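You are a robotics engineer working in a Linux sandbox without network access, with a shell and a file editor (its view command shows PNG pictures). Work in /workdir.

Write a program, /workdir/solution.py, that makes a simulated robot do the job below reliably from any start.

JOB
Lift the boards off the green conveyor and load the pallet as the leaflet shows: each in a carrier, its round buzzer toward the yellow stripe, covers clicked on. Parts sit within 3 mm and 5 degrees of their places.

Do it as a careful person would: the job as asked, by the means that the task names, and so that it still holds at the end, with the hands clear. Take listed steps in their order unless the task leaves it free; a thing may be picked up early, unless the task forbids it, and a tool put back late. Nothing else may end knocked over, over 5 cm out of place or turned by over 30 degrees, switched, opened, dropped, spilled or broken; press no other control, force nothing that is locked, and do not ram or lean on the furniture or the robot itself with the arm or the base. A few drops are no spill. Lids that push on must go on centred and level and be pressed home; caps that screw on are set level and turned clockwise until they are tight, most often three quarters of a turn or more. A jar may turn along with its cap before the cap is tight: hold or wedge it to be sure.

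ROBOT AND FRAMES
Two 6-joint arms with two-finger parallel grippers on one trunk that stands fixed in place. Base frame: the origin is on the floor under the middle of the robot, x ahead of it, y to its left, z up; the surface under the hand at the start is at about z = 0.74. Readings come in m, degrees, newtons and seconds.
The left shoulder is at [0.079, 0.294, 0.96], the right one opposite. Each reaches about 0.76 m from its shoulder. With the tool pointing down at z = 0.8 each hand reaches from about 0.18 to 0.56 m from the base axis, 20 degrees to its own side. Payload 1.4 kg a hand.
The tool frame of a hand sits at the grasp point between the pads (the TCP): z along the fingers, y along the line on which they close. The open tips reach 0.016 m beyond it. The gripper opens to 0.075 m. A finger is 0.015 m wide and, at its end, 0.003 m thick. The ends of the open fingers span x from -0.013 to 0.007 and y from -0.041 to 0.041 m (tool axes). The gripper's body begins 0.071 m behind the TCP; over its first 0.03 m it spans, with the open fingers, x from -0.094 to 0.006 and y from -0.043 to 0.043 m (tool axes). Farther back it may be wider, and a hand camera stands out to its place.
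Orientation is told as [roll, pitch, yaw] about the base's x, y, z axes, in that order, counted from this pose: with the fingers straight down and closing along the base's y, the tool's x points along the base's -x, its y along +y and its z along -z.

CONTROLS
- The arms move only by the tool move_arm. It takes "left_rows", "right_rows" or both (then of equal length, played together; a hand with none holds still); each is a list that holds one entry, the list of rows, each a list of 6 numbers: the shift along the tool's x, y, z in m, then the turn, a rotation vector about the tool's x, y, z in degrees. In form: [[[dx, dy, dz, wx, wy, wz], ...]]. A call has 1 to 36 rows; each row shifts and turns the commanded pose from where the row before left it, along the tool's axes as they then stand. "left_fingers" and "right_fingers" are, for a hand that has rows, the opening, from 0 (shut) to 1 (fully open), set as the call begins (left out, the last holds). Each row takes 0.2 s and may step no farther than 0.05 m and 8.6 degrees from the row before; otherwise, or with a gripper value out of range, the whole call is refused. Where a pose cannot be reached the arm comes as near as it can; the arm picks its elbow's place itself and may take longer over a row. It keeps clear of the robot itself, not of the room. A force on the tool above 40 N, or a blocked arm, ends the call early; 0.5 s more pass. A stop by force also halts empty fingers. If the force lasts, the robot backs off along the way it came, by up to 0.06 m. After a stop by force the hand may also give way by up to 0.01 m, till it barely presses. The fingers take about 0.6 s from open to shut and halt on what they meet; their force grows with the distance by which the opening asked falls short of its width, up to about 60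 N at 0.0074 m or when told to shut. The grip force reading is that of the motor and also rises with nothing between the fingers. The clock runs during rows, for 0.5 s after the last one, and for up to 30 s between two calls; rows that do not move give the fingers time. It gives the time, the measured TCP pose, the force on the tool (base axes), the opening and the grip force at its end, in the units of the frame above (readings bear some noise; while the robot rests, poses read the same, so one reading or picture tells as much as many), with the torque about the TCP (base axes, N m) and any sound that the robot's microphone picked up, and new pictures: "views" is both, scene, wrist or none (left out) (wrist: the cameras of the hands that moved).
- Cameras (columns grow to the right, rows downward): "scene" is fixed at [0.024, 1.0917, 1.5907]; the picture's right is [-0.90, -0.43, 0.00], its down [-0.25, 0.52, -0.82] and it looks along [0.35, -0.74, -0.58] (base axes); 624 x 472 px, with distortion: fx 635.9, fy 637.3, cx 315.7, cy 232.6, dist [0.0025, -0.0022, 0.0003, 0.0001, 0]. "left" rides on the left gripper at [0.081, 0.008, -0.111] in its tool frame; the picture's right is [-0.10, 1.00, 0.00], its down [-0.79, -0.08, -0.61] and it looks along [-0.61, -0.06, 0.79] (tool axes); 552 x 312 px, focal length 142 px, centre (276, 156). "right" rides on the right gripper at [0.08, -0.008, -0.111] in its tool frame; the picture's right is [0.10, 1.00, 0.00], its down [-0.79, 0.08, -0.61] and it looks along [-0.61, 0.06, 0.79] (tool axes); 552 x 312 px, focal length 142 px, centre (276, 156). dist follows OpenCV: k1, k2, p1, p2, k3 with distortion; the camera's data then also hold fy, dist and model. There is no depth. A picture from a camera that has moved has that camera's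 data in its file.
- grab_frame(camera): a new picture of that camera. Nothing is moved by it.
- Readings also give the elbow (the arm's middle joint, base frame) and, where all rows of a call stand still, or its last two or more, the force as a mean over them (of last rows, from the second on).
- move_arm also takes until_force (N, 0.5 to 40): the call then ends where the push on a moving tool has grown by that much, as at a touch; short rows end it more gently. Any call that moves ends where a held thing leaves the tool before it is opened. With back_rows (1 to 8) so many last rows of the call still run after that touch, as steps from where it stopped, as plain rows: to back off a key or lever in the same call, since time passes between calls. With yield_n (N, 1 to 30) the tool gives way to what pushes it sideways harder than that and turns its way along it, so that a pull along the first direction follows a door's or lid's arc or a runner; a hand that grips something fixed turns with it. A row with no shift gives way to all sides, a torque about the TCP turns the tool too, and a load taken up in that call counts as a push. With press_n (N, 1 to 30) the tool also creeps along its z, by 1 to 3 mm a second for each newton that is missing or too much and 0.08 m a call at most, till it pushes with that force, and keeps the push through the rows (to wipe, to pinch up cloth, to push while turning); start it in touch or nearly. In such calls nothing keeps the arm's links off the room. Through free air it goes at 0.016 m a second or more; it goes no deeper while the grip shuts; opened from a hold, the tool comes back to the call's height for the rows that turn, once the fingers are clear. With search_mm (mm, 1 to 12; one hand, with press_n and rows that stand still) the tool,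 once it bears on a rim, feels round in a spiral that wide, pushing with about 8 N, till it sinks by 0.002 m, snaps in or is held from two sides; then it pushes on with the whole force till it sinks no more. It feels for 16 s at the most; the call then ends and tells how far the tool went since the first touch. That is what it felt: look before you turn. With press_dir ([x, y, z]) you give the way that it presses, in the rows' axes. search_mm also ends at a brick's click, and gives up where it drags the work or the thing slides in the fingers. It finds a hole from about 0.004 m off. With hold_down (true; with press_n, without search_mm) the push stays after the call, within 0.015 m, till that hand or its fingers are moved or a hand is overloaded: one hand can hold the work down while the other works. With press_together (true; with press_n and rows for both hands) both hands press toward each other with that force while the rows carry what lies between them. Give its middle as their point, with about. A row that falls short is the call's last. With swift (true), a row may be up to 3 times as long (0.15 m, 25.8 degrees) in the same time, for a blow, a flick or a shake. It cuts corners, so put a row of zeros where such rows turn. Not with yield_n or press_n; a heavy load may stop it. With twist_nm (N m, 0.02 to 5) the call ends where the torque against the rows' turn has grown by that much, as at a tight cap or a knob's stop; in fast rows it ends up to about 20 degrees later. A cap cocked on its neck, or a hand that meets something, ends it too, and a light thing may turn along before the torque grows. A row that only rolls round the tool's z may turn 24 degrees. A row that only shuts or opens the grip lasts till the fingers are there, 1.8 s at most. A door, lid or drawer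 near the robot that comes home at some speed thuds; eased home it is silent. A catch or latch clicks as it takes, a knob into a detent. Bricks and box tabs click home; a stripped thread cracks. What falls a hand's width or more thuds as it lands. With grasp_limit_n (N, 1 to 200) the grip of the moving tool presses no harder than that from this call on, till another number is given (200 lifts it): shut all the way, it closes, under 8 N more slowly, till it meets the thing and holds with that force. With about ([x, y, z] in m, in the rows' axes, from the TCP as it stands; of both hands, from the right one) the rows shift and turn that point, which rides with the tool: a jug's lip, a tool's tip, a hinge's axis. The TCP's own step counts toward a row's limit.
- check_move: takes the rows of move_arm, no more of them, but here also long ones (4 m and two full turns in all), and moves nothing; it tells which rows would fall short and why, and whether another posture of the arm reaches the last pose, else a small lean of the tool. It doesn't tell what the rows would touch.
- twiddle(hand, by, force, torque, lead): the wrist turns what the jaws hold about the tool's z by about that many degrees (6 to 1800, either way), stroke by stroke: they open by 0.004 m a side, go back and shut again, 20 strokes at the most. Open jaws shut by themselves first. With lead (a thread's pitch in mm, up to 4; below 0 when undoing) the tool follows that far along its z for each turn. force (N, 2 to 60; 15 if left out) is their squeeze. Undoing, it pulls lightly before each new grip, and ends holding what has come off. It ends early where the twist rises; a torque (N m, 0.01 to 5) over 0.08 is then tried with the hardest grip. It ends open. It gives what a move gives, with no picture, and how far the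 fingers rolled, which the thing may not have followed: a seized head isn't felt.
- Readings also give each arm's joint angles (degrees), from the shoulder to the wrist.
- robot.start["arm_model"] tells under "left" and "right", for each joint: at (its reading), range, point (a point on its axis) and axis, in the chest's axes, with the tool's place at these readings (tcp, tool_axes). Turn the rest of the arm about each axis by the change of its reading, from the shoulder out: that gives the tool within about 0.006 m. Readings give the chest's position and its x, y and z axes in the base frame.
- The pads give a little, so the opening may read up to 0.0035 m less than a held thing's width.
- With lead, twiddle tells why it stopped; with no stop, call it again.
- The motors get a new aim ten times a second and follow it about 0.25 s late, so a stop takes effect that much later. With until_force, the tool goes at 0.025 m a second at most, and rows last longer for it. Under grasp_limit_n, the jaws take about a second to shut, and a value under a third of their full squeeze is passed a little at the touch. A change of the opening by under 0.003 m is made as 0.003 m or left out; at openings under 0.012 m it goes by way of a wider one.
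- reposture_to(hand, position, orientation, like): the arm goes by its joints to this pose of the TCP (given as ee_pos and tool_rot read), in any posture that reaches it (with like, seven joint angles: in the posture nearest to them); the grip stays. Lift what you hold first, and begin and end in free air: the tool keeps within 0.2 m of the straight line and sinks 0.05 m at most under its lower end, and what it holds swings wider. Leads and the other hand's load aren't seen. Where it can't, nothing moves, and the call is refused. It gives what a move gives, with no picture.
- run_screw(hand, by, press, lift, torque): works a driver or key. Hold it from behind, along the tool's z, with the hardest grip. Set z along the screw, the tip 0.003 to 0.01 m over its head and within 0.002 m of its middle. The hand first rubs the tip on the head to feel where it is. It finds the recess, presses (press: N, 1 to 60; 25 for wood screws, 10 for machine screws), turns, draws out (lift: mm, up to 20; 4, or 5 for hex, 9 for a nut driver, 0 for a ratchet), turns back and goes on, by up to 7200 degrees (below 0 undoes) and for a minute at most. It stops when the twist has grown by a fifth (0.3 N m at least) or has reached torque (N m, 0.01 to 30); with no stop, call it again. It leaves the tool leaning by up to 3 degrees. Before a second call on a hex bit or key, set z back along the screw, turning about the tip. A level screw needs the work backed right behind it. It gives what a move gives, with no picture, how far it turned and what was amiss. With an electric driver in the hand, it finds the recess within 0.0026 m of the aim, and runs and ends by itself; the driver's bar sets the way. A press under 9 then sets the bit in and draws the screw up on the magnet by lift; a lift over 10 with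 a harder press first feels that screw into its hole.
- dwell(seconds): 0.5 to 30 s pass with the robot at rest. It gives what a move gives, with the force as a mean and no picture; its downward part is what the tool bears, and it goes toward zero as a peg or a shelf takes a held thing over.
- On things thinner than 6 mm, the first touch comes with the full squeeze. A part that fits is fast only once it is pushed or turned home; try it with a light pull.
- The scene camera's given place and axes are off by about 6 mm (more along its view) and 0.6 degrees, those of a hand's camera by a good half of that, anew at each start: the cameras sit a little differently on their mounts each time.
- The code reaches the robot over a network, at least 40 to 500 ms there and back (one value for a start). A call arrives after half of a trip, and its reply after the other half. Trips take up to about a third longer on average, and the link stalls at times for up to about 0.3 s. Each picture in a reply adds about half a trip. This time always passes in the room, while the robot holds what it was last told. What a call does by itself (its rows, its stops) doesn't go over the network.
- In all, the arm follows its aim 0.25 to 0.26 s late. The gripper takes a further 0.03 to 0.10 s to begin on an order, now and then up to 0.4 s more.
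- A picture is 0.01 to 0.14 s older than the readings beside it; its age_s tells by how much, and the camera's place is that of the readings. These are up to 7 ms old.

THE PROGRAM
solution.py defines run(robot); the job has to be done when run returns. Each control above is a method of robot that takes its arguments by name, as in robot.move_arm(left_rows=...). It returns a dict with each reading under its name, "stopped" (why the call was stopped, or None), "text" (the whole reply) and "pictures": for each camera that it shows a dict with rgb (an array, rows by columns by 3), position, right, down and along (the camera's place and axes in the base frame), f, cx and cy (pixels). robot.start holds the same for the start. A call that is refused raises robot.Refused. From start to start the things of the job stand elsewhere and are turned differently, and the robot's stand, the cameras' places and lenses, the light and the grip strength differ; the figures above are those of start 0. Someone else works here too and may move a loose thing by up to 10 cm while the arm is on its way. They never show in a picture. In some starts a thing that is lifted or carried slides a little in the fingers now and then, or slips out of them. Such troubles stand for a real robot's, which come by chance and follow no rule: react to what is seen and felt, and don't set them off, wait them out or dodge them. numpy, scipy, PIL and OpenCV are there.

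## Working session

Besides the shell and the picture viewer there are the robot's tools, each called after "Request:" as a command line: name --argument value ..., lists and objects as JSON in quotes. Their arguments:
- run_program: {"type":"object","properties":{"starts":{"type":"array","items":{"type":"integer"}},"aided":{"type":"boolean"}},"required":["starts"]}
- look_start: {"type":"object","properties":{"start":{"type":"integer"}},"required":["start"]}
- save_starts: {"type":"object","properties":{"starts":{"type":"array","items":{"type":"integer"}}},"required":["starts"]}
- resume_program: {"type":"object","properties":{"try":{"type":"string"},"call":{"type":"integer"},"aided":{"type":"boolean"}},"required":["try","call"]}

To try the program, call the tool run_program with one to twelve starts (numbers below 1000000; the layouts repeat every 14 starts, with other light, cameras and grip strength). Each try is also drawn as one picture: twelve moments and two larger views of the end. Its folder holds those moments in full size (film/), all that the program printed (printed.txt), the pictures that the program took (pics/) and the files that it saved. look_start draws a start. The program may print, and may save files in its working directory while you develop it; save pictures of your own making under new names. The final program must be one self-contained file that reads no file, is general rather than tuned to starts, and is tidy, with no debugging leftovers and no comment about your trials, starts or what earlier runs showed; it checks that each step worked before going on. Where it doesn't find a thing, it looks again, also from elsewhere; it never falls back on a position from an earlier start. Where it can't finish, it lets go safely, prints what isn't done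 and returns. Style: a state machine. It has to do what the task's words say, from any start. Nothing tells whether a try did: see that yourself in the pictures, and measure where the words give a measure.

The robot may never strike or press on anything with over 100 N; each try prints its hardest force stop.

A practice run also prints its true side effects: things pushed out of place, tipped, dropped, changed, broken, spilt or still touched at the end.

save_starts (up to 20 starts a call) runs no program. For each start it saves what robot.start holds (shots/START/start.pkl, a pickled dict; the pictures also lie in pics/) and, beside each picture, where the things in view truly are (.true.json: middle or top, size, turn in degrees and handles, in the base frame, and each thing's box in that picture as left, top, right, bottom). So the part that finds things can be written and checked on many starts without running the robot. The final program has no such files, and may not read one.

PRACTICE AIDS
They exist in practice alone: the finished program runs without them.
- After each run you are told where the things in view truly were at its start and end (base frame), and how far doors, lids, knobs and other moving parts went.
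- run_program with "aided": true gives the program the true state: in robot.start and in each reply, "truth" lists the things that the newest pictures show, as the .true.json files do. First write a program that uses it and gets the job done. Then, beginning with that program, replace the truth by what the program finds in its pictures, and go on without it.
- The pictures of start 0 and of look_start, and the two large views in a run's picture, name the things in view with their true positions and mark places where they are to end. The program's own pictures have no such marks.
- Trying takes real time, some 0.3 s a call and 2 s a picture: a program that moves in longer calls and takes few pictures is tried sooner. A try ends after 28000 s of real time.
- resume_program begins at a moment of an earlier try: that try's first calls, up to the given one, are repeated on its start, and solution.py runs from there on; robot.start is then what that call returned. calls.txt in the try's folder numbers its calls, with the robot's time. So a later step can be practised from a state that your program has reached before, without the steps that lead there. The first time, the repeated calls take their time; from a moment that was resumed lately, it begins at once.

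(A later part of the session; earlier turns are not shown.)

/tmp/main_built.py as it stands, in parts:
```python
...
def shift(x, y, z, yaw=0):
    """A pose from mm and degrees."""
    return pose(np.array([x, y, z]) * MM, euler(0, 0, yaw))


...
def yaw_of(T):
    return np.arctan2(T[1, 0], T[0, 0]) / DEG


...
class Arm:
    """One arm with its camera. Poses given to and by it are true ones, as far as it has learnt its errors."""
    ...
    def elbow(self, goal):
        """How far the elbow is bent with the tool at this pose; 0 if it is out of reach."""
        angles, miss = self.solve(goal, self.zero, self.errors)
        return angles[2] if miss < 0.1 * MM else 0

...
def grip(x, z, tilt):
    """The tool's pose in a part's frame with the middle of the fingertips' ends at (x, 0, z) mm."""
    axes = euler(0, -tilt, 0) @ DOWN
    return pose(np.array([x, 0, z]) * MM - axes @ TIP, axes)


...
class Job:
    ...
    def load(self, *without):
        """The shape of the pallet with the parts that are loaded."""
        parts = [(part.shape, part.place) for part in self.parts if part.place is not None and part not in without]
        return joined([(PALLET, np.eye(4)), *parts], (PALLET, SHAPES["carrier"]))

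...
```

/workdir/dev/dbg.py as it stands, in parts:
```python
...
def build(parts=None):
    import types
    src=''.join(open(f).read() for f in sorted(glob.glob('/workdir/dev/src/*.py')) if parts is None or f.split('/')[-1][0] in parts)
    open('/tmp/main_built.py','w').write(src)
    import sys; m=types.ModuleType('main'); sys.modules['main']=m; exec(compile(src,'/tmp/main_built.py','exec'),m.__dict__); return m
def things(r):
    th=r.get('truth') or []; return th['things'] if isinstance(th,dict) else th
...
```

```bash
cd /workdir/dev; for f in edit.py flow.sh show.sh dbg.py rec.py replay.py t40.py stats.py; do echo "### $f"; cat $f; done; ls ../runs | tail -30
```

```text
### edit.py
def sub(f,old,new):
    p='/workdir/dev/src/'+{'a':'a_geo','b':'b_shapes','c':'c_vision','d':'d_arm','e':'e_world','f':'f_job'}[f]+'.py'; s=open(p).read()
    assert s.count(old)==1,(s.count(old),old[:80]); open(p,'w').write(s.replace(old,new))
def method(f,name,new,indent='    '):
    "replace a whole def"
    import re
    p='/workdir/dev/src/'+{'a':'a_geo','b':'b_shapes','c':'c_vision','d':'d_arm','e':'e_world','f':'f_job'}[f]+'.py'; s=open(p).read()
    m=re.search(rf'^{indent}def {name}\(.*\n(?:{indent}    .*\n|\n(?={indent}    ))*',s,re.M); assert m,name
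    open(p,'w').write(s[:m.start()]+new.strip('\n')+'\n'+s[m.end():])
### flow.sh
#!/bin/bash
# flow.sh prefix : the unusual transitions of each try
for d in /workdir/runs/$1*; do echo -n "$(basename $d): "; python3 - $d <<'PY'
import sys,re
normal=dict(CALIBRATE='CHOOSE',CHOOSE='FIND INSPECT',FIND='APPROACH',APPROACH='GRASP',GRASP='CARRY',CARRY='SEAT',SEAT='RELEASE CLICK',CLICK='RELEASE',RELEASE='CHECK',CHECK='CHOOSE',INSPECT='FINISH')
last=None; out=[]; t0=0
for l in open(sys.argv[1]+'/dev.txt'):
    w=l.split(); n=int(w[0][1:-1])
    if w[1].isupper() and w[1] not in('CHECKED','REPLAY'):
        who=''.join({'carrier':'c','green':'g','blue':'b','cover':'v','left':'L','middle':'M','right':'R'}.get(x,'') for x in w[2:])
        if last=='SEAT' and n-t0>16: out.append(f'(long seat {who} {t0}-{n})')
        if last and w[1] not in normal.get(last,'').split(): out.append(f'{n}:{last.lower()}>{w[1]} {who}')
        last=w[1]; t0=n
    elif w[1]=='reply':
        s=' '.join(k for k in ('pop','thud','left the tool','limit','crack') if k in l)+(' blocked' if 'blocked' in l and 'snap' not in l else '')
        if s: out.append(f'{n}:<{s}>')
    elif w[1]=='injected': out.append(f'{n}:<INJECTED>')
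print(', '.join(out))
PY
done
### show.sh
#!/bin/bash
# show.sh run from to [pattern]
sed 's/  */ /g; s/ in the//; s/ slot//; s/\[ /[/g' /workdir/runs/$1/dev.txt | awk -F'[][]' "\$2>=$2 && \$2<=$3" | grep -E "${4:-.}" | cut -c1-${5:-170}
### dbg.py
import numpy as np, cv2, pickle, glob
np.set_printoptions(precision=2,suppress=True,linewidth=200)
def build(parts=None):
    import types
    src=''.join(open(f).read() for f in sorted(glob.glob('/workdir/dev/src/*.py')) if parts is None or f.split('/')[-1][0] in parts)
    open('/tmp/main_built.py','w').write(src)
    import sys; m=types.ModuleType('main'); sys.modules['main']=m; exec(compile(src,'/tmp/main_built.py','exec'),m.__dict__); return m
def things(r):
    th=r.get('truth') or []; return th['things'] if isinstance(th,dict) else th
def draw(m,v,items,others=(),scale=3,box='auto',gamma=.8,pad=8):
    im=cv2.resize((255*(v.rgb.clip(0,255)/255)**gamma).astype(np.uint8),None,fx=scale,fy=scale,interpolation=cv2.INTER_CUBIC); Q=[]
    for i,it in enumerate(items):
        p=m.edge_points(v,list(items)+list(others),it,9999)[0]
        q=(v.project(m.apply(it[1],p))+.5)*scale-.5; Q.append(q)
        for x,y in q.round().astype(int): im[y:y+1+(scale>3),x:x+1+(scale>3)]=[(255,0,0),(255,0,255),(0,255,0),(0,255,255)][i%4]
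    q=np.vstack(Q) if Q else []
    if box=='auto':
        if len(q): lo=np.maximum(q.min(0)-pad*scale,0).astype(int); hi=(q.max(0)+pad*scale).astype(int); im=im[lo[1]:hi[1],lo[0]:hi[0]]
    elif box: im=im[box[1]*scale:box[3]*scale,box[0]*scale:box[2]*scale]
    return im
def sheet(ims,out='/tmp/a.png',cols=2,size=None):
    if size: ims=[cv2.resize(i,None,fx=min(size/i.shape[1],size*.8/i.shape[0]),fy=min(size/i.shape[1],size*.8/i.shape[0]),interpolation=cv2.INTER_AREA) for i in ims]
    H=max(i.shape[0] for i in ims);W=max(i.shape[1] for i in ims)
    m=np.zeros((H*((len(ims)+cols-1)//cols),W*cols,3),np.uint8)
    for k,i in enumerate(ims): m[k//cols*H:k//cols*H+i.shape[0],k%cols*W:k%cols*W+i.shape[1]]=i
    cv2.imwrite(out,m[...,::-1])
### rec.py
import pickle, sys, numpy as np
from dbg import *
class Rec:
    def __init__(s,robot,replay=None):
        s.old=pickle.load(open(f'/workdir/runs/{replay[0]}/log.pkl','rb'))[:replay[1]+1] if replay else []
        s.r=robot; s.start=s.old[0][2] if replay else robot.start; s.Refused=robot.Refused; s.log=[('start',{},dict(s.start))]; s.f=open('dev.txt','w')
    def __getattr__(s,n):
        def f(**k):
            if len(s.log)<len(s.old):
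                n0,k0,r=s.old[len(s.log)]; assert n0==n,(len(s.log),n0,n)
                for key in k0:
                    if key.endswith('rows') and key!='back_rows' and (np.shape(k0[key])!=np.shape(k.get(key)) or not np.allclose(k0[key],k[key],atol=1e-4)): print('REPLAY DIFFERS',len(s.log),file=s.f)
            else: r=getattr(s.r,n)(**k)
            s.log.append((n,k,dict(r)))
            extra=[l for l in r['text'].split('\n') if not l.startswith(('left','right','chest','time_s','stops so'))]
            if n!='grab_frame' and (extra or r['stopped']): s.p('   reply','STOP' if r['stopped'] else '',' ; '.join(extra)[:300])
            return r
        return f
    def p(s,*a):
        if len(s.log)>=len(s.old): print(f'[{len(s.log)-1}]',*a,file=s.f,flush=True)
    def truth(s,name,near):
        for n,k,r in s.log[::-1]:
            c=[t for t in things(r) if name.replace('board','controller') in t['name']]
            if c:
                t=min(c,key=lambda t:np.hypot(*(np.array(t['centre'][:2])-near[:2,3]))); return t['centre'],t['yaw']+90,t['tilt'],t['foot_top_z']
    def save(s): pickle.dump(s.log,open('log.pkl','wb'))
def hook(m,rec):
    import os; os.makedirs('fits',exist_ok=True); fit=m.fit; cnt=[0]
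    def f(view,shape,T,sig,others=(),*a,**k):
        T2,q=fit(view,shape,T,sig,others,*a,**k); cnt[0]+=1
        cv2.imwrite(f'fits/{len(rec.log)-1:03d}_{cnt[0]:03d}_q{q*100:.0f}.png',draw(m,view,[(shape,T2)],others,4,pad=20)[...,::-1])
        return T2,q
    m.fit=f
### replay.py
from rec import *
import types,sys,os
class End(Exception): pass
class Dummy:
    Refused=Exception; start=None
    def __getattr__(s,n): raise End()
def replay(run,upto=None,current=False,quiet=True):
    "re-run a logged try offline; gives the module, the job, and all fits"
    if current: m=build()
    else:
        m=types.ModuleType('main'); sys.modules['main']=m; exec(compile(open(f'/workdir/runs/{run}/main.py').read(),'main','exec'),m.__dict__)
    cwd=os.getcwd(); os.chdir('/tmp'); rec=Rec(Dummy(),(run,upto or 99999)); os.chdir(cwd)
    m.P=(lambda *a:None) if quiet else (lambda *a:print(f'[{len(rec.log)-1}]',*a)); m.TRUTH=rec.truth; fits=[]; fit=m.fit
    def f(view,shape,T,sig,others=(),reaches=m.WIDE,ground='table'):
        T2,q=fit(view,shape,T,sig,others,reaches,ground)
        name=next((k for k,v in m.SHAPES.items() if v is shape),'hand' if shape is view.hand[0] else 'pallet')
        fits.append(dict(call=len(rec.log)-1,view=view,camera=view.camera,shape=shape,name=name,T0=T,T=T2,q=q,others=list(others),ground=ground,by=sys._getframe(1).f_code.co_name,side=job.arm.side,mount=job.arm.mount,truth=things(rec.log[-1][2])))
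        return T2,q
    m.fit=f; job=m.Job(rec)
    try: job.run()
    except End: pass
    m.fit=fit
    return m,job,fits
### t40.py
from replay import *
m,job,fits=replay(sys.argv[1],int(sys.argv[2])+1)
F=[f for f in fits if f['by']=='see_held']; ims=[]
for c in map(int,sys.argv[3:]):
    f=[f for f in F if f['call']==c][0]; print(c,f['q'])
    ims+= [draw(m,f['view'],[(f['shape'],f['T'])],f['others'],5,pad=10)]
    b=f['view']; ims+=[draw(m,b,[],[],5,box=(190,110,360,260))]
sheet(ims,cols=2,size=640)
### stats.py
import sys,re,glob,collections,numpy as np
S=collections.defaultdict(list)
for f in sorted(sum([glob.glob(f'/workdir/runs/{p}*/dev.txt') for p in sys.argv[1:]],[])):
    st=kind=''
    for l in open(f):
        w=l.split()
        if len(w)>2 and w[1].isupper() and w[1]!='CHECKED': st=w[1]; kind='board' if 'board' in l else w[2]
        elif w[1] in('held','pallet','carrier','fingers') and w[2][0].isdigit(): S[w[1],st if w[1]=='pallet' else '',kind].append(float(w[2]))
        elif w[1]=='pressed' and 'snap' in l: S['snap','',''].append(float(w[2]))
        elif w[1]=='judge' and float(w[2])>.35 and float(w[3])>.5: S['judge share',st,kind].append(float(w[2])); S['judge like',st,kind].append(float(w[3]))
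for k in sorted(S): print(*k,len(S[k]),np.percentile(S[k],[0,3,15,50,100]).round(2))
008_start13
008_start7
008_start8
008_start9
009_start0
010_start0
010_start4
011_start5
012_start0
013_start0
014_start0
015_start0
015_start3
016_start0
016_start12
016_start3
016_start4
017_start1
017_start12
017_start3
017_start4
018_start4
019_start4
020_start4
021_start1
021_start2
021_start5
021_start6
021_start7
021_start8
```

```bash
cd /workdir/dev; ./flow.sh 021; grep -h "plan " ../runs/021_start{2,6,7}/dev.txt | sed 's/  */ /g' | cut -c1-140 | head -60
```

```text
021_start1: 32:<left the tool>, 32:carry>RECOVER cL, 34:recover>SEEK cL, 36:seek>APPROACH cL, 38:approach>SEEK cL, 40:seek>APPROACH cL, 42:approach>SEEK cL, 44:seek>APPROACH cL, 46:approach>SEEK cL, 48:seek>APPROACH cL, 50:approach>SEEK cL, 52:seek>APPROACH cL, 54:approach>SEEK cL, 56:seek>APPROACH cL, 58:approach>SEEK cL, 58:seek>CHOOSE cL, 62:approach>FIND cM, 66:approach>FIND cM, 70:approach>FIND cM, 74:approach>FIND cM, 78:approach>FIND cM, 82:approach>FIND cM, 86:approach>FIND cM, 86:find>CHOOSE cM, 90:approach>FIND cR, 94:approach>FIND cR, 98:approach>FIND cR, 102:approach>FIND cR, 106:approach>FIND cR, 110:approach>FIND cR, 114:approach>FIND cR, 114:find>CHOOSE cR
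021_start2: (long seat cL 31-69), 69:seat>SET_DOWN cL, 75:set_down>CHOOSE cL, 75:choose>APPROACH cL, 220:approach>FIND vM, 222:approach>FIND vM, 224:approach>FIND vM, 226:approach>FIND vM, 228:approach>FIND vM, 230:approach>FIND vM, 232:approach>FIND vM, 232:find>CHOOSE vM, (long seat vL 244-278), 285:approach>FIND vR, 287:approach>FIND vR, 289:approach>FIND vR, 291:approach>FIND vR, 293:approach>FIND vR, 295:approach>FIND vR, 297:approach>FIND vR, 297:find>CHOOSE vR
021_start5: 30:<left the tool>, 30:carry>RECOVER cL, 32:recover>SEEK cL, 34:seek>APPROACH cL, 130:check>SEEK gR, 132:seek>APPROACH gR, 153:check>APPROACH gR, 162:grasp>DRAG gR, 165:drag>RELEASE gR, 197:approach>FIND gL, 201:approach>CLEAR gL, 203:clear>APPROACH gL, 205:approach>CLEAR gL, 207:clear>APPROACH gL, 209:approach>CLEAR gL, 211:clear>APPROACH gL, 213:approach>CLEAR gL, 215:clear>APPROACH gL, 217:approach>CLEAR gL, 219:clear>APPROACH gL, 221:approach>CLEAR gL, 223:clear>APPROACH gL, 225:approach>CLEAR gL, 227:clear>APPROACH gL, 229:approach>CLEAR gL, 231:clear>APPROACH gL, 233:approach>CLEAR gL, 235:clear>APPROACH gL, 237:approach>CLEAR gL, 239:clear>APPROACH gL, 241:approach>CLEAR gL, 243:clear>APPROACH gL, 243:approach>CHOOSE gL, (long seat vM 257-279), 295:<left the tool>, 295:carry>RECOVER vR, 297:recover>SEEK vR, 299:seek>APPROACH vR
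021_start6: (long seat cL 33-75), 75:seat>SET_DOWN cL, 81:set_down>CHOOSE cL, 81:choose>APPROACH cL, (long seat cL 92-140), 222:check>APPROACH gR, 230:grasp>DRAG gR, 233:drag>RELEASE gR
021_start7: (long seat cL 31-75), (long seat cM 92-110), 207:check>APPROACH gL, 214:grasp>DRAG gL, 217:drag>RELEASE gL
021_start8: 168:check>APPROACH gL, 175:grasp>DRAG gL, 178:drag>RELEASE gL, (long seat vR 255-287)
[21] plan right -40 50 [ 528.73 -242.61 739.47 -0.1 0.06 -14.1 ] ([0.531, -0.24, 0.753], -15.0, 0, [0.74, 0.766])
[75] plan right -40 50 [ 532.73 -238.06 739.01 -0.07 0.1 -13.95] ([0.533, -0.238, 0.753], -14.0, 0, [0.74, 0.766])
[98] plan right -10 66 [ 482.97 -350.31 739.92 -0.01 0.05 9.92] ([0.485, -0.348, 0.753], 9.0, 0, [0.74, 0.766])
[128] plan right -38 123 [ 623.21 -461.56 739.64 -0.02 0.08 31.2 ] ([0.628, -0.458, 0.753], 31.0, 0, [0.74, 0.766])
[150] plan left -18 68 [522.44 366.86 799.23 0.14 -0.04 9.74] ([0.521, 0.363, 0.805], 11.0, 0, [0.798, 0.811])
[174] plan left -16 88 [521.37 500.14 797.45 0.1 0.09 -6.92] ([0.521, 0.496, 0.805], -6.0, 0, [0.798, 0.811])
[196] plan left -6 87 [518.76 279.07 798.46 -0.06 0.2 -3.06] ([0.52, 0.275, 0.805], -3.0, 0, [0.798, 0.811])
[234] plan left -30 118 [611.72 107.1 739.54 -0.13 0.02 -22.22] ([0.61, 0.107, 0.758], -22.0, 0, [0.74, 0.776])
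[21] plan right -42 48 [ 427.68 -235.67 738.66 -0.18 -0. 1.05] ([0.429, -0.233, 0.753], 1.0, 0, [0.74, 0.766])
[81] plan right -42 46 [ 432.58 -231.09 738.97 -0.23 -0.12 1.63] ([0.435, -0.231, 0.753], 1.0, 0, [0.74, 0.766])
[145] plan right -16 67 [ 426.99 -347.28 737.52 -0.18 0.08 -35.45] ([0.428, -0.343, 0.753], -36.0, 0, [0.74, 0.766])
[168] plan right -20 103 [ 590.1 -229.97 740.04 -0. 0.05 30.53] ([0.591, -0.227, 0.753], 30.0, 0, [0.74, 0.766])
[196] plan left -22 69 [508.89 373.47 797.85 0.12 0.16 8.22] ([0.51, 0.369, 0.805], 9.0, 0, [0.798, 0.811])
[223] plan right -6 83 [427.34 -76.1 777.21 -0.65 -3.41 -10.11] ([0.425, -0.073, 0.783], -10.0, 2, [0.775, 0.791])
[240] plan left -18 87 [510.12 493.01 797.9 0.13 0.12 -6.18] ([0.512, 0.489, 0.805], -6.0, 0, [0.798, 0.811])
[266] plan left -10 85 [519.84 289.26 797.43 -0.02 0.23 -1.1 ] ([0.522, 0.284, 0.805], -1.0, 0, [0.798, 0.811])
[291] plan right -42 90 [610.82 -7.58 741.09 0.06 -0.21 1.75] ([0.608, -0.006, 0.758], 1.0, 0, [0.74, 0.776])
[324] plan left -34 117 [604.31 90.02 739.86 -0.02 -0.08 9.05] ([0.601, 0.092, 0.758], 9.0, 0, [0.74, 0.776])
[356] plan right -34 112 [ 614.75 -109.86 740.57 -0.02 -0.14 2.01] ([0.611, -0.106, 0.758], 1.0, 0, [0.74, 0.776])
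[21] plan right -42 47 [ 418.28 -242.42 739.16 -0.04 0.15 15.38] ([0.421, -0.238, 0.753], 15.0, 0, [0.74, 0.766])
[80] plan right -16 69 [ 561.24 -361.9 738.85 -0.01 0.11 -6.42] ([0.567, -0.356, 0.753], -7.0, 0, [0.74, 0.766])
[115] plan right -6 90 [ 411.8 -462.48 740.59 -0.18 0.09 -15.11] ([0.411, -0.457, 0.753], -15.0, 0, [0.74, 0.766])
[141] plan left -22 69 [520.64 372.57 797.17 0.06 0.15 5.06] ([0.52, 0.37, 0.805], 6.0, 0, [0.798, 0.811])
[163] plan left -16 82 [516.63 474.57 795.74 -0.12 0.21 -12.75] ([0.516, 0.473, 0.805], -12.0, 0, [0.798, 0.811])
[187] plan left -10 85 [526.79 281.07 798.14 0. 0.01 -3.09] ([0.529, 0.277, 0.805], -3.0, 0, [0.798, 0.811])
[207] plan left -6 78 [449.58 115.35 775.04 0.98 1.1 -13.28] ([0.447, 0.115, 0.783], -13.0, 2, [0.775, 0.791])
[223] plan left -42 114 [614.52 -10.27 740.24 -0.03 -0.09 -1.91] ([0.613, -0.006, 0.758], -2.0, 0, [0.74, 0.776])
[253] plan left -34 117 [619.07 103.33 738.9 -0.06 0.06 23.71] ([0.619, 0.103, 0.758], 24.0, 0, [0.74, 0.776])
[286] plan right -32 112 [ 607.6 -163.69 740.42 0.04 -0.06 32.29] ([0.61, -0.159, 0.758], 33.0, 0, [0.74, 0.776])
```

View /workdir/start0/pics/000_scene.png

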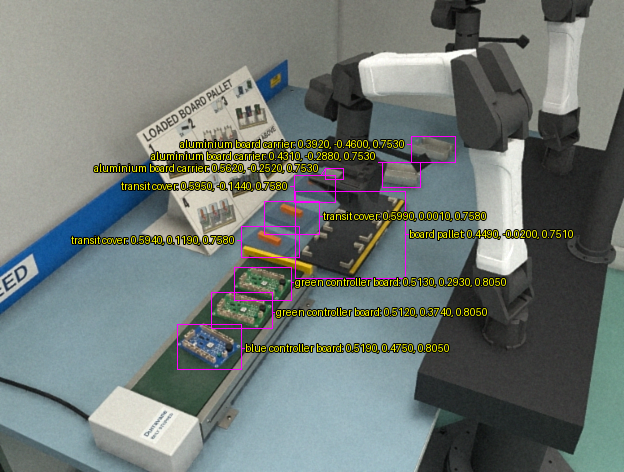

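```bash
cd /workdir/dev; cat > t41.py <<'E'
from dbg import *
import json
m=build()
class R: pass
for s in range(14):
    r=R(); r.start=pickle.load(open(f'/workdir/shots/{s}/start.pkl','rb'))
    arms={k:m.Arm(r,k) for k in('left','right')}
    th=json.load(open(glob.glob(f'/workdir/shots/{s}/pics/*scene.true.json')[0]))
    th=th['things'] if isinstance(th,dict) else th
    if s==0: print(arms['left'].limits, arms['right'].limits)
    def mint(T,kind,x,e):
        b=99
        for a in arms.values():
            for t in range(0,60,2):
                if a.elbow(T@m.grip(x,kind.tips[1],t))>e: b=min(b,t);break
        return b
    out=[]
    for t in th:
        T=m.shift(t['centre'][0]*1e3,t['centre'][1]*1e3,740,t['yaw']+90)
        if 'cover' in t['name']: out.append(f"v({T[0,3]*1e3:.0f},{T[1,3]*1e3:.0f},{m.yaw_of(T):.0f}) {mint(T,m.COVER,0,24)}/{mint(T,m.COVER,0,40)} {mint(T,m.COVER,-20,24)}/{mint(T,m.COVER,-20,40)}")
        if 'pallet' in t['name']:
            S=T@m.shift(4,104.5,13); out.insert(0,f"P({T[0,3]*1e3:.0f},{T[1,3]*1e3:.0f},{m.yaw_of(T):.0f}) "+str([round(arms['right'].elbow(S@m.grip(-15,13,t))) for t in (10,18,26,34)]))
    print(s,' | '.join(out))
E
python3 t41.py
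```

```text
[[-146.  -86.   22.  -86.    4. -116.]
 [ 171.  116.  173.   86.  176.  116.]] [[-146.  -86.   22.  -86.    4. -116.]
 [ 171.  116.  173.   86.  176.  116.]]
0 P(449,-20,-1) [0, 43, 60, 71] | v(594,119,-8) 18/20 14/16 | v(599,1,-8) 32/34 26/30 | v(595,-144,0) 18/20 12/16
1 P(407,-10,-15) [0, 39, 52, 60] | v(600,128,7) 20/22 16/18 | v(604,20,-4) 30/34 26/28 | v(602,-130,-21) 22/24 18/20
2 P(417,15,-12) [0, 0, 34, 48] | v(610,107,-22) 22/26 18/20 | v(643,-17,4) 40/42 34/38 | v(646,-122,-11) 32/34 28/30
3 P(408,0,5) [39, 58, 71, 81] | v(596,157,-6) 16/18 12/14 | v(612,16,24) 34/38 30/32 | v(584,-118,-15) 18/20 14/16
4 P(413,-17,-3) [38, 56, 67, 77] | v(590,92,10) 20/24 16/20 | v(600,-13,-2) 32/34 28/30 | v(568,-113,7) 14/16 8/12
5 P(461,-18,1) [0, 37, 57, 70] | v(610,121,-8) 22/24 18/20 | v(610,12,-15) 32/34 26/30 | v(609,-146,-5) 20/22 16/18
6 P(434,32,-10) [0, 0, 0, 30] | v(601,92,9) 24/26 20/22 | v(608,-6,1) 34/36 30/32 | v(611,-106,1) 24/26 20/22
7 P(423,15,-13) [0, 0, 25, 44] | v(619,103,24) 30/34 26/30 | v(613,-6,-2) 36/38 32/34 | v(610,-159,33) 20/22 16/18
8 P(430,21,-15) [0, 0, 0, 27] | v(610,95,0) 24/26 20/22 | v(610,-7,1) 34/38 30/32 | v(608,-114,3) 22/24 18/20
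9 P(429,19,12) [0, 48, 65, 77] | v(610,142,-18) 20/22 16/18 | v(638,-5,-6) 40/44 36/40 | v(600,-100,1) 22/24 18/20
10 P(422,36,10) [0, 36, 57, 70] | v(589,97,-6) 20/22 14/18 | v(608,-6,1) 34/36 30/32 | v(609,-100,-5) 24/26 20/22
11 P(429,33,-5) [0, 0, 22, 46] | v(604,131,0) 20/22 16/18 | v(613,-18,6) 32/36 28/30 | v(591,-119,-6) 18/22 14/16
12 P(431,-20,-9) [0, 41, 56, 66] | v(598,113,-6) 20/22 16/18 | v(610,-17,1) 32/36 28/32 | v(597,-120,1) 20/22 14/18
13 P(411,21,-16) [0, 0, 0, 37] | v(608,154,-3) 20/22 14/18 | v(595,38,7) 28/32 24/28 | v(603,-76,-7) 26/28 22/24
```

```bash
cd /workdir/dev; cat > seats.py <<'E'
import sys,re,glob
rows=[]
for f in sorted(sum([glob.glob(f'/workdir/runs/{p}*/dev.txt') for p in sys.argv[1:]],[])):
    st='';plan=None;n=0;hs=[]
    for l in open(f):
        w=l.split()
        if w[1]=='plan': plan=(w[2][0],abs(int(w[3])),w[4])
        if w[1].isupper() and w[1]!='CHECKED':
            if st=='SEAT':
                ups=sum(b>a+4 for a,b in zip(hs,hs[1:])); rows.append((who,plan,len(hs),ups,w[1]))
            st=w[1]; hs=[]; who=''.join({'carrier':'c','green':'g','blue':'g','cover':'v'}.get(x,'') for x in w[2:])
        if w[1]=='to': hs.append(float(w[2]))
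for k in 'cgv':
    print(k,' '.join(f"{r[1][1]}/{r[1][2]}:{r[2]}{'^'*r[3]}{'' if r[4] in('RELEASE','CLICK') else '!'}" for r in sorted([r for r in rows if r[0]==k],key=lambda r:r[1][1])))
E
python3 seats.py 017 021; ./show.sh 021_start8 255 292 "miss|to |held|CHECKED" 150 | head -70
```

```text
[255] held 0.7 [-0.74 -0.12 -0.58 -0.13 0.08 -0.2 ]
[255] miss [3.52 -3.91 56.02 0.49 -0.62 0.64] [2.2 1. 0.1] ([0.409, -0.086, 0.846], -14.0, 1, [0.827, 0.864])
[256] to 19.2 [-2.41 -2.25 -4.42 -0.56 0.58 0.11] [0.33 0.75 0.57 -1.06 0.84 0.69]
[257] held 0.64 [-1.44 0.11 -1.93 -0.09 2.78 -0.09]
[257] held 0.46 [-5.91 -0.31 1.08 -0.12 1.39 0.06]
[257] held 0.69 [-0.41 0.06 -0.06 -0.01 -0.6 -0.13]
[257] miss [-1.39 -2.15 15.71 -0.29 -0.37 0.09] [0. -0.3 0.6] ([0.405, -0.083, 0.805], -15.0, 1, [0.786, 0.824])
[258] to 11.2 [0.17 -0.8 -1.47 0.04 0.18 -0.25] [-0.22 0.8 -0.79 -0.93 -0.51 0.5 ]
[259] held 0.72 [-0.67 0.05 -0.05 -0.03 -0.42 -0.08]
[259] miss [-2.34 0.74 9.95 -0.01 -0.1 0.16] [-2.4 -1.8 -0.2] ([0.405, -0.08, 0.799], -15.0, 1, [0.78, 0.818])
[260] to 8.7 [0.43 0.53 -0.04 0.22 0.1 -0.13] [-0.29 0.82 -0.67 -0.95 -0.38 -0.47]
[261] held 0.69 [-0.44 0.17 0.67 -0. -1.52 0.04]
[261] miss [1.2 1.19 9.23 0.32 -1.15 -0.08] [-1.3 -0.9 0.3] ([0.408, -0.081, 0.797], -15.0, 1, [0.778, 0.816])
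[262] to 8.7 [0.79 -0.43 -0.26 0.04 -0.31 0.17] [-0.3 0.97 -1.12 1.22 -0.59 -0.23]
[263] held 0.75 [-0.95 0.21 -0.51 -0.02 0.42 0.13]
[263] miss [0.22 0.15 7.33 0.05 1.55 0.23] [-2.5 -1.4 0.3] ([0.408, -0.081, 0.797], -15.0, 2, [0.777, 0.816])
[264] to 3.3 [0.19 1.46 3.35 -0.16 0.3 0.33] [0.36 0.98 1.53 -2.05 1.06 0.91]
[265] held 0.74 [-0.94 0.04 0.16 0.13 -0.18 -0.29]
[265] miss [1.17 -0.37 7.63 -0.1 -0.49 -0.15] [-0.7 -0.6 7.5] ([0.409, -0.082, 0.796], -15.0, 1, [0.777, 0.815])
[266] to 16.2 [0.87 -0.51 2.29 -0.09 -0.33 -0.3 ] [0.04 -1.79 -0.79 0.57 -0.97 0.17]
[267] held 0.7 [-0.79 0.03 0.35 0.08 -0.58 -0.29]
[267] miss [1.23 -0.59 18.03 -0.29 -1.06 -0.25] [0.2 0.1 -2.2] ([0.408, -0.082, 0.806], -15.0, 1, [0.787, 0.825])
[268] to 11.2 [0.45 1.55 0.78 0.27 -0.11 -0.12] [-0.37 0.94 -0.15 -0.89 -0.77 -0.59]
[269] held 0.64 [-1.02 0.13 -0.35 0.12 0.13 -0.26]
[269] miss [-0.96 3.81 12.01 0.47 0.54 0.31] [-1. -0.5 0.5] ([0.408, -0.077, 0.801], -14.0, 2, [0.78, 0.821])
[270] to 10.5 [0.65 1. 0.7 0.15 0.1 0.01] [-0.26 -0.5 0.94 -1.09 0.93 -0.46]
[271] held 0.69 [-1.17 0.05 -0.22 0.19 -0. -0.34]
[271] miss [0.36 1.17 10.84 0.23 -0.19 0.07] [-0.1 0.3 0. ] ([0.408, -0.08, 0.799], -15.0, 2, [0.78, 0.819])
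[272] to 9.3 [0.38 -0.89 -0.38 -0.12 0.02 -0.03] [-0.21 0.9 0.66 -0.02 0.73 -0.25]
[273] held 0.75 [-0.95 0.08 0.09 0.15 -0.05 -0.3 ]
[273] miss [0.31 -0.63 9.65 -0.12 -0.24 -0.08] [-0.9 0.4 0.2] ([0.408, -0.081, 0.798], -15.0, 2, [0.778, 0.817])
[274] to 5.7 [-1.16 -0.42 -0.86 0.08 0.23 0.05] [-0.22 0.98 0.54 -0.9 -0.49 -0.41]
[275] held 0.69 [-1.11 0.24 -0.62 0.07 0.87 -0.11]
[275] held 0.36 [-8.61 0.26 -0.51 0.27 0.3 -0.23]
[275] held 0.55 [4.05 0.78 -2.28 -0.05 0.23 -0.21]
[275] held 0.35 [-3.15 0.13 -1.63 -0.05 -6.87 0.11]
[275] held 0.43 [-1.84 0.11 0.23 0.09 4.73 -0.16]
[275] held 0.52 [0.02 0.34 -3.46 0.07 -15.24 -0.34]
[275] held 0.39 [-1. 0.26 4.91 0.1 15.23 -0.22]
[275] miss [-1.28 -0.08 3.93 -0.05 0.72 0.23] [-1.4 0.1 1.7] ([0.407, -0.081, 0.792], -15.0, 2, [0.772, 0.812])
[276] to -2.5 [-0.26 1.27 5.76 0.05 0.01 0.14] [0.1 1.56 1.37 -2.18 0.89 0.54]
[277] held 0.71 [-0.82 0.09 0.67 0.1 -0.9 -0.24]
[277] miss [0.02 0.22 4.69 0.13 -2. 0.14] [-2. -0.3 3.8] ([0.408, -0.081, 0.792], -15.0, 1, [0.773, 0.811])
[278] to 16.2 [-0.66 1.19 0.73 0.34 -0.01 -0.02] [-0.33 -1.71 -0.94 0.84 -0.6 0.07]
[279] held 0.66 [-1.14 0.33 -0.69 -0.03 1.19 0.09]
[279] miss [-2.27 1.86 14.39 0.12 1.94 0.55] [0.4 0.1 -1.5] ([0.408, -0.079, 0.803], -15.0, 3, [0.782, 0.824])
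[280] to 11.2 [0.32 0.74 0.49 0.23 -0.1 -0.03] [0.36 -1.71 0.7 -0.78 0.9 0.54]
[281] held 0.65 [-1.1 0.19 -0.94 0.01 1.47 -0.11]
[281] miss [1.78 -0.61 11.42 0.28 0.1 -0.35] [2.1 0.8 -0.7] ([0.41, -0.082, 0.8], -15.0, 1, [0.781, 0.819])
[282] to 9.9 [0.93 -0.15 1.18 0.08 -0.15 -0.25] [0.43 0.15 0.82 -0.99 0.74 -0.03]
[283] held 0.7 [-1.53 0.18 -1.92 -0.08 3.23 -0.09]
[283] miss [0.64 0.42 10.52 0.1 1.48 -0.16] [1.6 1. 0.3] ([0.41, -0.081, 0.8], -15.0, 1, [0.781, 0.819])
[284] to 6.5 [-0.87 -0.42 -0.41 0.05 0.07 0.02] [0.37 -0.21 0.52 -0.8 0.88 -0.02]
[285] held 0.68 [-1.76 0.17 -2.07 -0.04 3.43 -0.14]
[285] miss [-0.92 -0.3 5.59 -0.04 -0.1 -0.03] [1.5 0.2 0.8] ([0.408, -0.081, 0.795], -15.0, 1, [0.776, 0.814])
[286] to -2.5 [-0.65 -0.93 4.1 -0.36 -0. 0.07] [-0.14 1.5 1.11 -2.06 -0.38 -0.39]
[287] held 0.66 [-1.87 0.26 -2.04 -0.03 3.28 -0.05]
[287] miss [-0.93 0.33 2.39 -0.26 -0.4 0.25] [-1.5 -0.9 4.1] ([0.408, -0.081, 0.792], -15.0, 1, [0.773, 0.81])
[292] CHECKED cover right [-0.15 0.49 1.64 -0.44 -2.2 0.2 ] 1.58 ['snap'] ([0.408, -0.081, 0.79], -15.0, 0, [0.772, 0.808])Traceback (most recent call last):
  File "/workdir/dev/seats.py", line 7, in <module>
    if w[1]=='plan': plan=(w[2][0],abs(int(w[3])),w[4])
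                                       ~~~^^^^^^
ValueError: invalid literal for int() with base 10: "{'left':"
```

```bash
cd /workdir/dev; python3 seats.py 021; grep -h "plan " ../runs/017_start3/dev.txt | cut -c1-120 | head -4; sed -i "s/if w\[1\]=='plan': plan=.*/if w[1]=='plan': plan=(w[2][0],abs(int(w[3])),w[4]) if w[3].lstrip('-').isdigit() else ('?',0,'?')/" seats.py; python3 seats.py 017
```

```text
c 6/84:5 6/90:4 6/91:4 8/67:4 10/66:4 14/66:4 16/67:4 16/69:9^ 18/92:4 20/103:6 38/123:3 40/50:19^^^^! 40/50:4 42/48:21^^^^^! 42/46:24^^^^ 42/47:22^^^^^ 42/41:8^
g 6/87:3 6/80:3 6/80:3 10/85:3 10/85:3 12/78:3 16/88:3 16/82:3 18/68:4 18/87:3 18/68:3 20/66:3 22/69:5 22/69:3 40/58:3
v 30/118:17^ 30/111:4 32/112:6 34/117:5 34/112:6 34/117:5 34/118:6 34/113:16^^ 42/94:11^ 42/90:6 42/114:6 42/89:5
[21]   plan right {'left': inf, 'right': 14} [ 460.24 -257.86  739.69   -0.06    0.02    2.21] ([0.461, -0.255, 0.753], 
[48]   plan right {'left': inf, 'right': 6} [ 381.28 -391.85  739.5    -0.01    0.04   34.1 ] ([0.387, -0.392, 0.753], 3
[71]   plan right {'left': inf, 'right': 6} [ 529.18 -350.71  739.84    0.02    0.01    9.23] ([0.529, -0.347, 0.753], 8
[97]   plan left {'left': np.float64(24.768532214666592), 'right': inf} [523.51 369.36 797.95  -0.01   0.07   3.95] ([0.
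c 0/?:4 0/?:4 0/?:4 0/?:4 0/?:4 0/?:4 0/?:5^ 0/?:4 0/?:5 0/?:3 0/?:4 0/?:4
g 0/?:3 0/?:5 0/?:4 0/?:3 0/?:3 0/?:3 0/?:3 0/?:9^ 0/?:4 0/?:6^ 0/?:3 0/?:10^^ 0/?:4! 0/?:5 0/?:11^^ 0/?:4 0/?:3 0/?:3
v 0/?:5 0/?:7 0/?:7 0/?:4 0/?:5 0/?:6 0/?:6 0/?:4 0/?:5 0/?:4 0/?:13^ 0/?:11^ 0/?:5
```

```bash
cd /workdir/dev; ./show.sh 021_start7 26 48 "miss|to |held|CHECKED" 150 | head -70
```

```text
[28] held 0.5 [3.33 -0.05 0.48 -0.37 0. -0.31]
[31] held 0.62 [4.49 0.04 0.63 -0.43 -0.35 -0.74]
[31] miss [0.83 -2.07 38.09 -0.26 0.2 -0.03] [-2.2 -4.1 -0.5] ([0.445, 0.114, 0.804], -13.0, 1, [0.791, 0.818])
[32] to 21.2 [-0.45 -1.04 -2.84 -0.11 0.25 -0.19] [0.27 0.79 0.23 -0.94 1.06 0.17]
[33] held 0.63 [1.45 -0.62 1.26 -0.41 0.45 -0.04]
[33] miss [-2.61 -1.57 19.06 -0.12 1. 0.58] [0.2 0.6 0.1] ([0.445, 0.115, 0.785], -13.0, 1, [0.771, 0.799])
[34] to 13.2 [-0.43 1.55 1.7 0.26 0.34 0.33] [0.3 1.08 -1.24 -0.93 1.51 0.58]
[35] held 0.66 [1.36 -0.63 1.38 -0.43 0.35 -0.01]
[35] miss [-0.85 0.85 14.76 0.1 0.26 0.5 ] [-1.3 -4.4 -0.6] ([0.447, 0.117, 0.78], -13.0, 0, [0.767, 0.793])
[36] to 7.8 [0.2 3.5 2.1 0.74 0.02 0.1 ] [0.27 1.04 -0.96 -0.64 1.59 0.42]
[37] held 0.57 [1.36 -0.62 0.47 -0.34 -1.09 0.04]
[37] held 0.61 [-1.61 -0.34 0.96 -0.53 -0.05 -0.45]
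[37] miss [-2.57 3.64 9. 0.55 -0.41 -0.34] [-2.8 -5.1 -0.4] ([0.448, 0.119, 0.775], -13.0, 0, [0.762, 0.788])
[38] to 2.0 [1.39 4.17 5.99 0.79 -0.43 0.02] [-0.42 1.2 0.97 -0.94 -0.72 -0.72]
[39] held 0.61 [-1.58 -0.37 1.3 -0.67 -0.28 -0.34]
[39] miss [-0.87 6.33 9.12 0.73 -0.83 0.45] [-0.1 1.2 3.9] ([0.451, 0.122, 0.775], -12.0, 1, [0.761, 0.788])
[40] to 18.2 [-1.15 0.06 -6.87 -0.17 0.39 0.23] [-0.36 -1.92 -1.45 1.14 -0.25 0.44]
[41] held 0.5 [-1.3 -0.13 1.06 -0.45 -0.15 -0.13]
[41] held 0.5 [1.01 -0.54 0.67 -0.28 -0.9 0.14]
[41] held 0.49 [1.36 -0.53 0.61 -0.28 -1.02 0.14]
[41] held 0.53 [-1.38 -0.11 1.09 -0.44 -0.13 -0.16]
[41] held 0.5 [1.18 -0.53 0.61 -0.28 -0.92 0.15]
[41] held 0.12 [-2.14 -0.21 -0.33 0. -12.37 0.06]
[41] held 0.21 [-1.61 -0.11 -0.1 -0.06 14.45 0.04]
[41] miss [-1.57 -0.51 9.75 -0.25 0.47 0.47] [0.5 2.1 -1. ] ([0.448, 0.115, 0.775], -13.0, 1, [0.761, 0.79])
[42] to 10.7 [-0.75 -0.88 -0.78 -0.19 0.26 0.1 ] [-0.3 0.05 -1.52 0.76 1.53 0.53]
[43] held 0.52 [1.26 -0.66 0.7 -0.35 -1.04 0.04]
[43] miss [2.1 -1.53 9.87 -0.09 -0.57 0.35] [-0.8 -2. -0.7] ([0.449, 0.115, 0.776], -13.0, 1, [0.762, 0.79])
[44] to 10.7 [-0.33 0.55 2.85 0.01 0.09 0.17] [-0.03 1.08 -1.13 0.38 -0.25 0.64]
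[45] held 0.55 [1.36 -0.57 0.47 -0.34 -0.83 0.08]
[45] miss [1.46 -0.22 13.68 -0.01 0.17 0.07] [-2.4 -4.1 -0.8] ([0.449, 0.116, 0.78], -13.0, 2, [0.766, 0.795])
[46] to 6.7 [-0.34 1.4 1.81 0.37 0.07 0.07] [0.26 1.28 0.15 -0.75 1.66 0.56]
[47] held 0.47 [1.27 -0.45 0.45 -0.24 -0.8 0.27]
[47] held 0.48 [1.04 -0.44 0.45 -0.23 -0.68 0.27]
[47] held 0.49 [1.49 -0.44 0.44 -0.26 -0.91 0.27]
[47] held 0.58 [-1.67 0.12 0.7 -0.31 0.47 0.12]
[47] miss [-1.38 1.51 8.61 0.36 1.33 -0.04] [0.2 0.5 0. ] ([0.449, 0.117, 0.775], -13.0, 1, [0.76, 0.789])
[48] to -2.5 [0.07 0.85 3.07 0.17 0.18 -0. ] [0.33 1.13 0.81 -1.51 1.69 -0.71]
```

```bash
cd /workdir/dev; ./flow.sh 016; ./flow.sh 017; ls ../runs/021_start7; cat > t42.py <<'E'
from dbg import *
import json
m=build()
class R: pass
for s in range(14):
    r=R(); r.start=pickle.load(open(f'/workdir/shots/{s}/start.pkl','rb'))
    arms={k:m.Arm(r,k) for k in('left','right')}
    th=json.load(open(glob.glob(f'/workdir/shots/{s}/pics/*scene.true.json')[0]))
    th=th['things'] if isinstance(th,dict) else th
    def mint(T,kind,x,e,a):
        for t in range(0,60,2):
            if a.elbow(T@m.grip(x,kind.tips[1],t))>e: return t
    out=[]
    for t in th:
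        T=m.shift(t['centre'][0]*1e3,t['centre'][1]*1e3,740,t['yaw']+90)
        if 'carrier' in t['name']: out.append(f"c({T[0,3]*1e3:.0f},{T[1,3]*1e3:.0f},{m.yaw_of(T):.0f}) "+'/'.join(str(mint(T,m.CARRIER,-15,e,arms['right'])) for e in (30,45,60)))
        if 'pallet' in t['name']:
            out.insert(0,"P "+' '.join('/'.join(str(mint(T@m.shift(4,104.5*k,13),m.CARRIER,-15,e,arms[a])) for e in (45,60)) for k,a in((1,'right'),(0,'right'),(0,'left'))))
    print(s,' | '.join(out))
E
python3 t42.py
```

```text
016_start0: 42:check>CHECK cL, 71:check>CHECK cM, 94:check>CHECK cR, 120:check>CHECK gR, 147:check>CHECK bM, 174:check>CHECK gL, 206:check>CHECK vM, 240:check>CHECK vL, 269:check>CHECK vR, 269:choose>FINISH 
016_start12: 42:check>CHECK cL, 66:check>CHECK cM, 89:check>CHECK cR, (long seat gR 102-134), 137:check>CHECK gR, 162:check>CHECK bM, 189:check>CHECK gL, (long seat vM 202-250), 250:seat>FINISH vM
016_start3: 34:<left the tool>, 34:seat>FIND cL, 62:seat>CARRY cL, 75:seat>CARRY cL, 84:seat>CARRY cL, 97:seat>CARRY cL, 110:seat>CARRY cL, 115:seat>CARRY cL, 122:seat>CARRY cL, 129:seat>CARRY cL, 134:seat>CARRY cL, 139:seat>CARRY cL, 144:seat>CARRY cL, 149:seat>CARRY cL, 154:seat>CARRY cL, 159:seat>CARRY cL, 164:seat>CARRY cL, 169:seat>CARRY cL, 174:seat>CARRY cL, 179:seat>CARRY cL, 184:seat>CARRY cL, 189:seat>CARRY cL, 194:seat>CARRY cL, 199:seat>CARRY cL, 204:seat>CARRY cL, 209:seat>CARRY cL, 214:seat>CARRY cL, 219:seat>CARRY cL, 224:seat>CARRY cL, 229:seat>CARRY cL, 234:seat>CARRY cL, 239:seat>CARRY cL, 244:seat>CARRY cL, 249:seat>CARRY cL, 254:seat>CARRY cL, 259:seat>CARRY cL, 266:carry>FINISH cL
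016_start4: 48:check>CHECK cL, 54:grasp>FIND cM, 79:check>CHECK cM, 104:check>CHECK cR, (long seat gR 117-137), 140:check>CHECK gR, 167:check>CHECK bM, 198:check>CHECK gL, 218:seat>CARRY vM, 238:<pop>, 239:check>CHECK vM, (long seat vL 254-278), 285:check>CHECK vL, 314:check>CHECK vR, 314:choose>FINISH 
017_start1: 143:approach>CLEAR gL, 148:clear>APPROACH gL, 150:approach>CLEAR gL, 155:clear>APPROACH gL, 243:<pop>, 245:check>APPROACH vL, 278:<pop>, 280:check>APPROACH vL, 291:carry>SET_DOWN vL, 293:<limit>, 294:< blocked>, 296:set_down>CHOOSE vL, 296:choose>APPROACH gL, 304:<left the tool>, 307:grasp>APPROACH gL, 335:approach>FIND vL, 367:approach>FIND vR, 371:approach>FIND vR, 375:approach>FIND vR, 379:approach>FIND vR, 383:approach>FIND vR, 391:find>FIND vR, 393:approach>CHOOSE vR
017_start12: 
017_start3: (long seat gR 108-126), 183:check>APPROACH gL
017_start4: (long seat gR 100-120), 124:check>APPROACH gR, 143:seat>CARRY gR, 160:check>APPROACH gR, 169:grasp>APPROACH gR, (long seat gR 179-201), 205:check>APPROACH gR, 240:grasp>APPROACH bM, (long seat vM 296-322), (long seat vL 343-365)
calls.txt
dev.txt
film
film.png
log.pkl
main.py
pics
printed.txt
solution.py
0 P 20/28 0/6 6/12 | c(562,-252,6) 2/6/10 | c(431,-288,8) 0/0/0 | c(392,-460,-10) 0/0/0
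1 P 22/34 0/0 0/2 | c(510,-251,-3) 0/0/0 | c(566,-355,8) 4/6/12 | c(413,-387,27) 0/0/0
2 P 32/46 0/4 0/0 | c(531,-240,-15) 0/0/4 | c(485,-348,9) 0/0/0 | c(628,-458,31) 28/32/42
3 P 12/20 0/0 0/0 | c(461,-255,2) 0/0/0 | c(529,-347,8) 0/0/2 | c(387,-392,33) 0/0/0
4 P 14/22 0/0 0/4 | c(535,-240,-4) 0/0/4 | c(541,-344,-1) 0/0/6 | c(433,-464,-4) 0/0/0
5 P 22/28 2/8 8/14 | c(459,-244,-12) 0/0/0 | c(532,-345,-2) 0/0/4 | c(460,-465,-14) 0/0/0
6 P 42/56 4/12 0/0 | c(591,-227,30) 10/12/18 | c(429,-233,1) 0/0/0 | c(428,-343,-36) 0/0/0
7 P 36/50 0/4 0/2 | c(421,-238,15) 0/0/0 | c(567,-356,-7) 4/6/12 | c(411,-457,-15) 0/0/0
8 P 46/None 0/8 0/2 | c(485,-241,0) 0/0/0 | c(520,-344,-14) 0/0/0 | c(482,-489,-29) 0/0/0
9 P 18/24 2/8 0/0 | c(591,-249,-4) 8/12/16 | c(457,-223,-10) 0/0/0 | c(408,-391,26) 0/0/0
10 P 22/28 4/10 0/0 | c(524,-238,-32) 0/0/0 | c(381,-244,18) 0/0/0 | c(525,-352,12) 0/0/2
11 P 34/46 4/10 0/0 | c(408,-236,-36) 0/0/0 | c(581,-288,31) 6/10/14 | c(426,-491,13) 0/0/0
12 P 20/30 0/0 2/8 | c(603,-227,1) 12/14/20 | c(421,-300,21) 0/0/0 | c(593,-372,-10) 10/12/18
13 P 42/None 0/2 0/0 | c(580,-237,-19) 6/10/16 | c(400,-284,-32) 0/0/0 | c(467,-445,35) 0/0/0
```

```bash
cd /workdir/dev; cat > t43.py <<'E'
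from dbg import *
import sys,os
for d in sorted(glob.glob('/workdir/runs/0*')):
    if not os.path.exists(d+'/log.pkl') or int(os.path.basename(d)[:3])<12: continue
    L=pickle.load(open(d+'/log.pkl','rb')); last={}; out=[]; lastnear={}
    for i,(n,k,r) in enumerate(L):
        th=things(r)
        names=set(t['name'] for t in th)
        for t in th:
            c=np.array(t['centre']); known=last.setdefault(t['name'],[])
            if i==0: known.append(c); continue
            dd=min([np.linalg.norm(c-q) for q in known] or [9])
            z0={'carrier':.753,'cover':.758,'pallet':.751,'controller':.805}
            lying=any(a in t['name'] and abs(c[2]-z)<.0015 for a,z in z0.items())
            if dd>.012 and lying and dd<9: out.append(f"{i}:{t['name'].split()[-1]} {c[:2]} d={dd*1e3:.0f}"); known.append(c)
    print(os.path.basename(d),out)
E
python3 t43.py
```

```text
012_start0 []
013_start0 []
014_start0 []
015_start0 ['22:carrier [ 0.34 -0.28] d=92', '132:carrier [ 0.33 -0.31] d=36']
015_start3 []
016_start0 []
016_start12 []
016_start3 ['265:pallet [0.42 0.03] d=28']
016_start4 ['53:carrier [ 0.47 -0.38] d=76']
017_start1 ['154:board [0.51 0.28] d=17']
017_start12 []
017_start3 []
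017_start4 []
019_start4 []
020_start4 []
021_start1 []
021_start2 []
021_start5 []
021_start6 []
021_start7 []
021_start8 []
```

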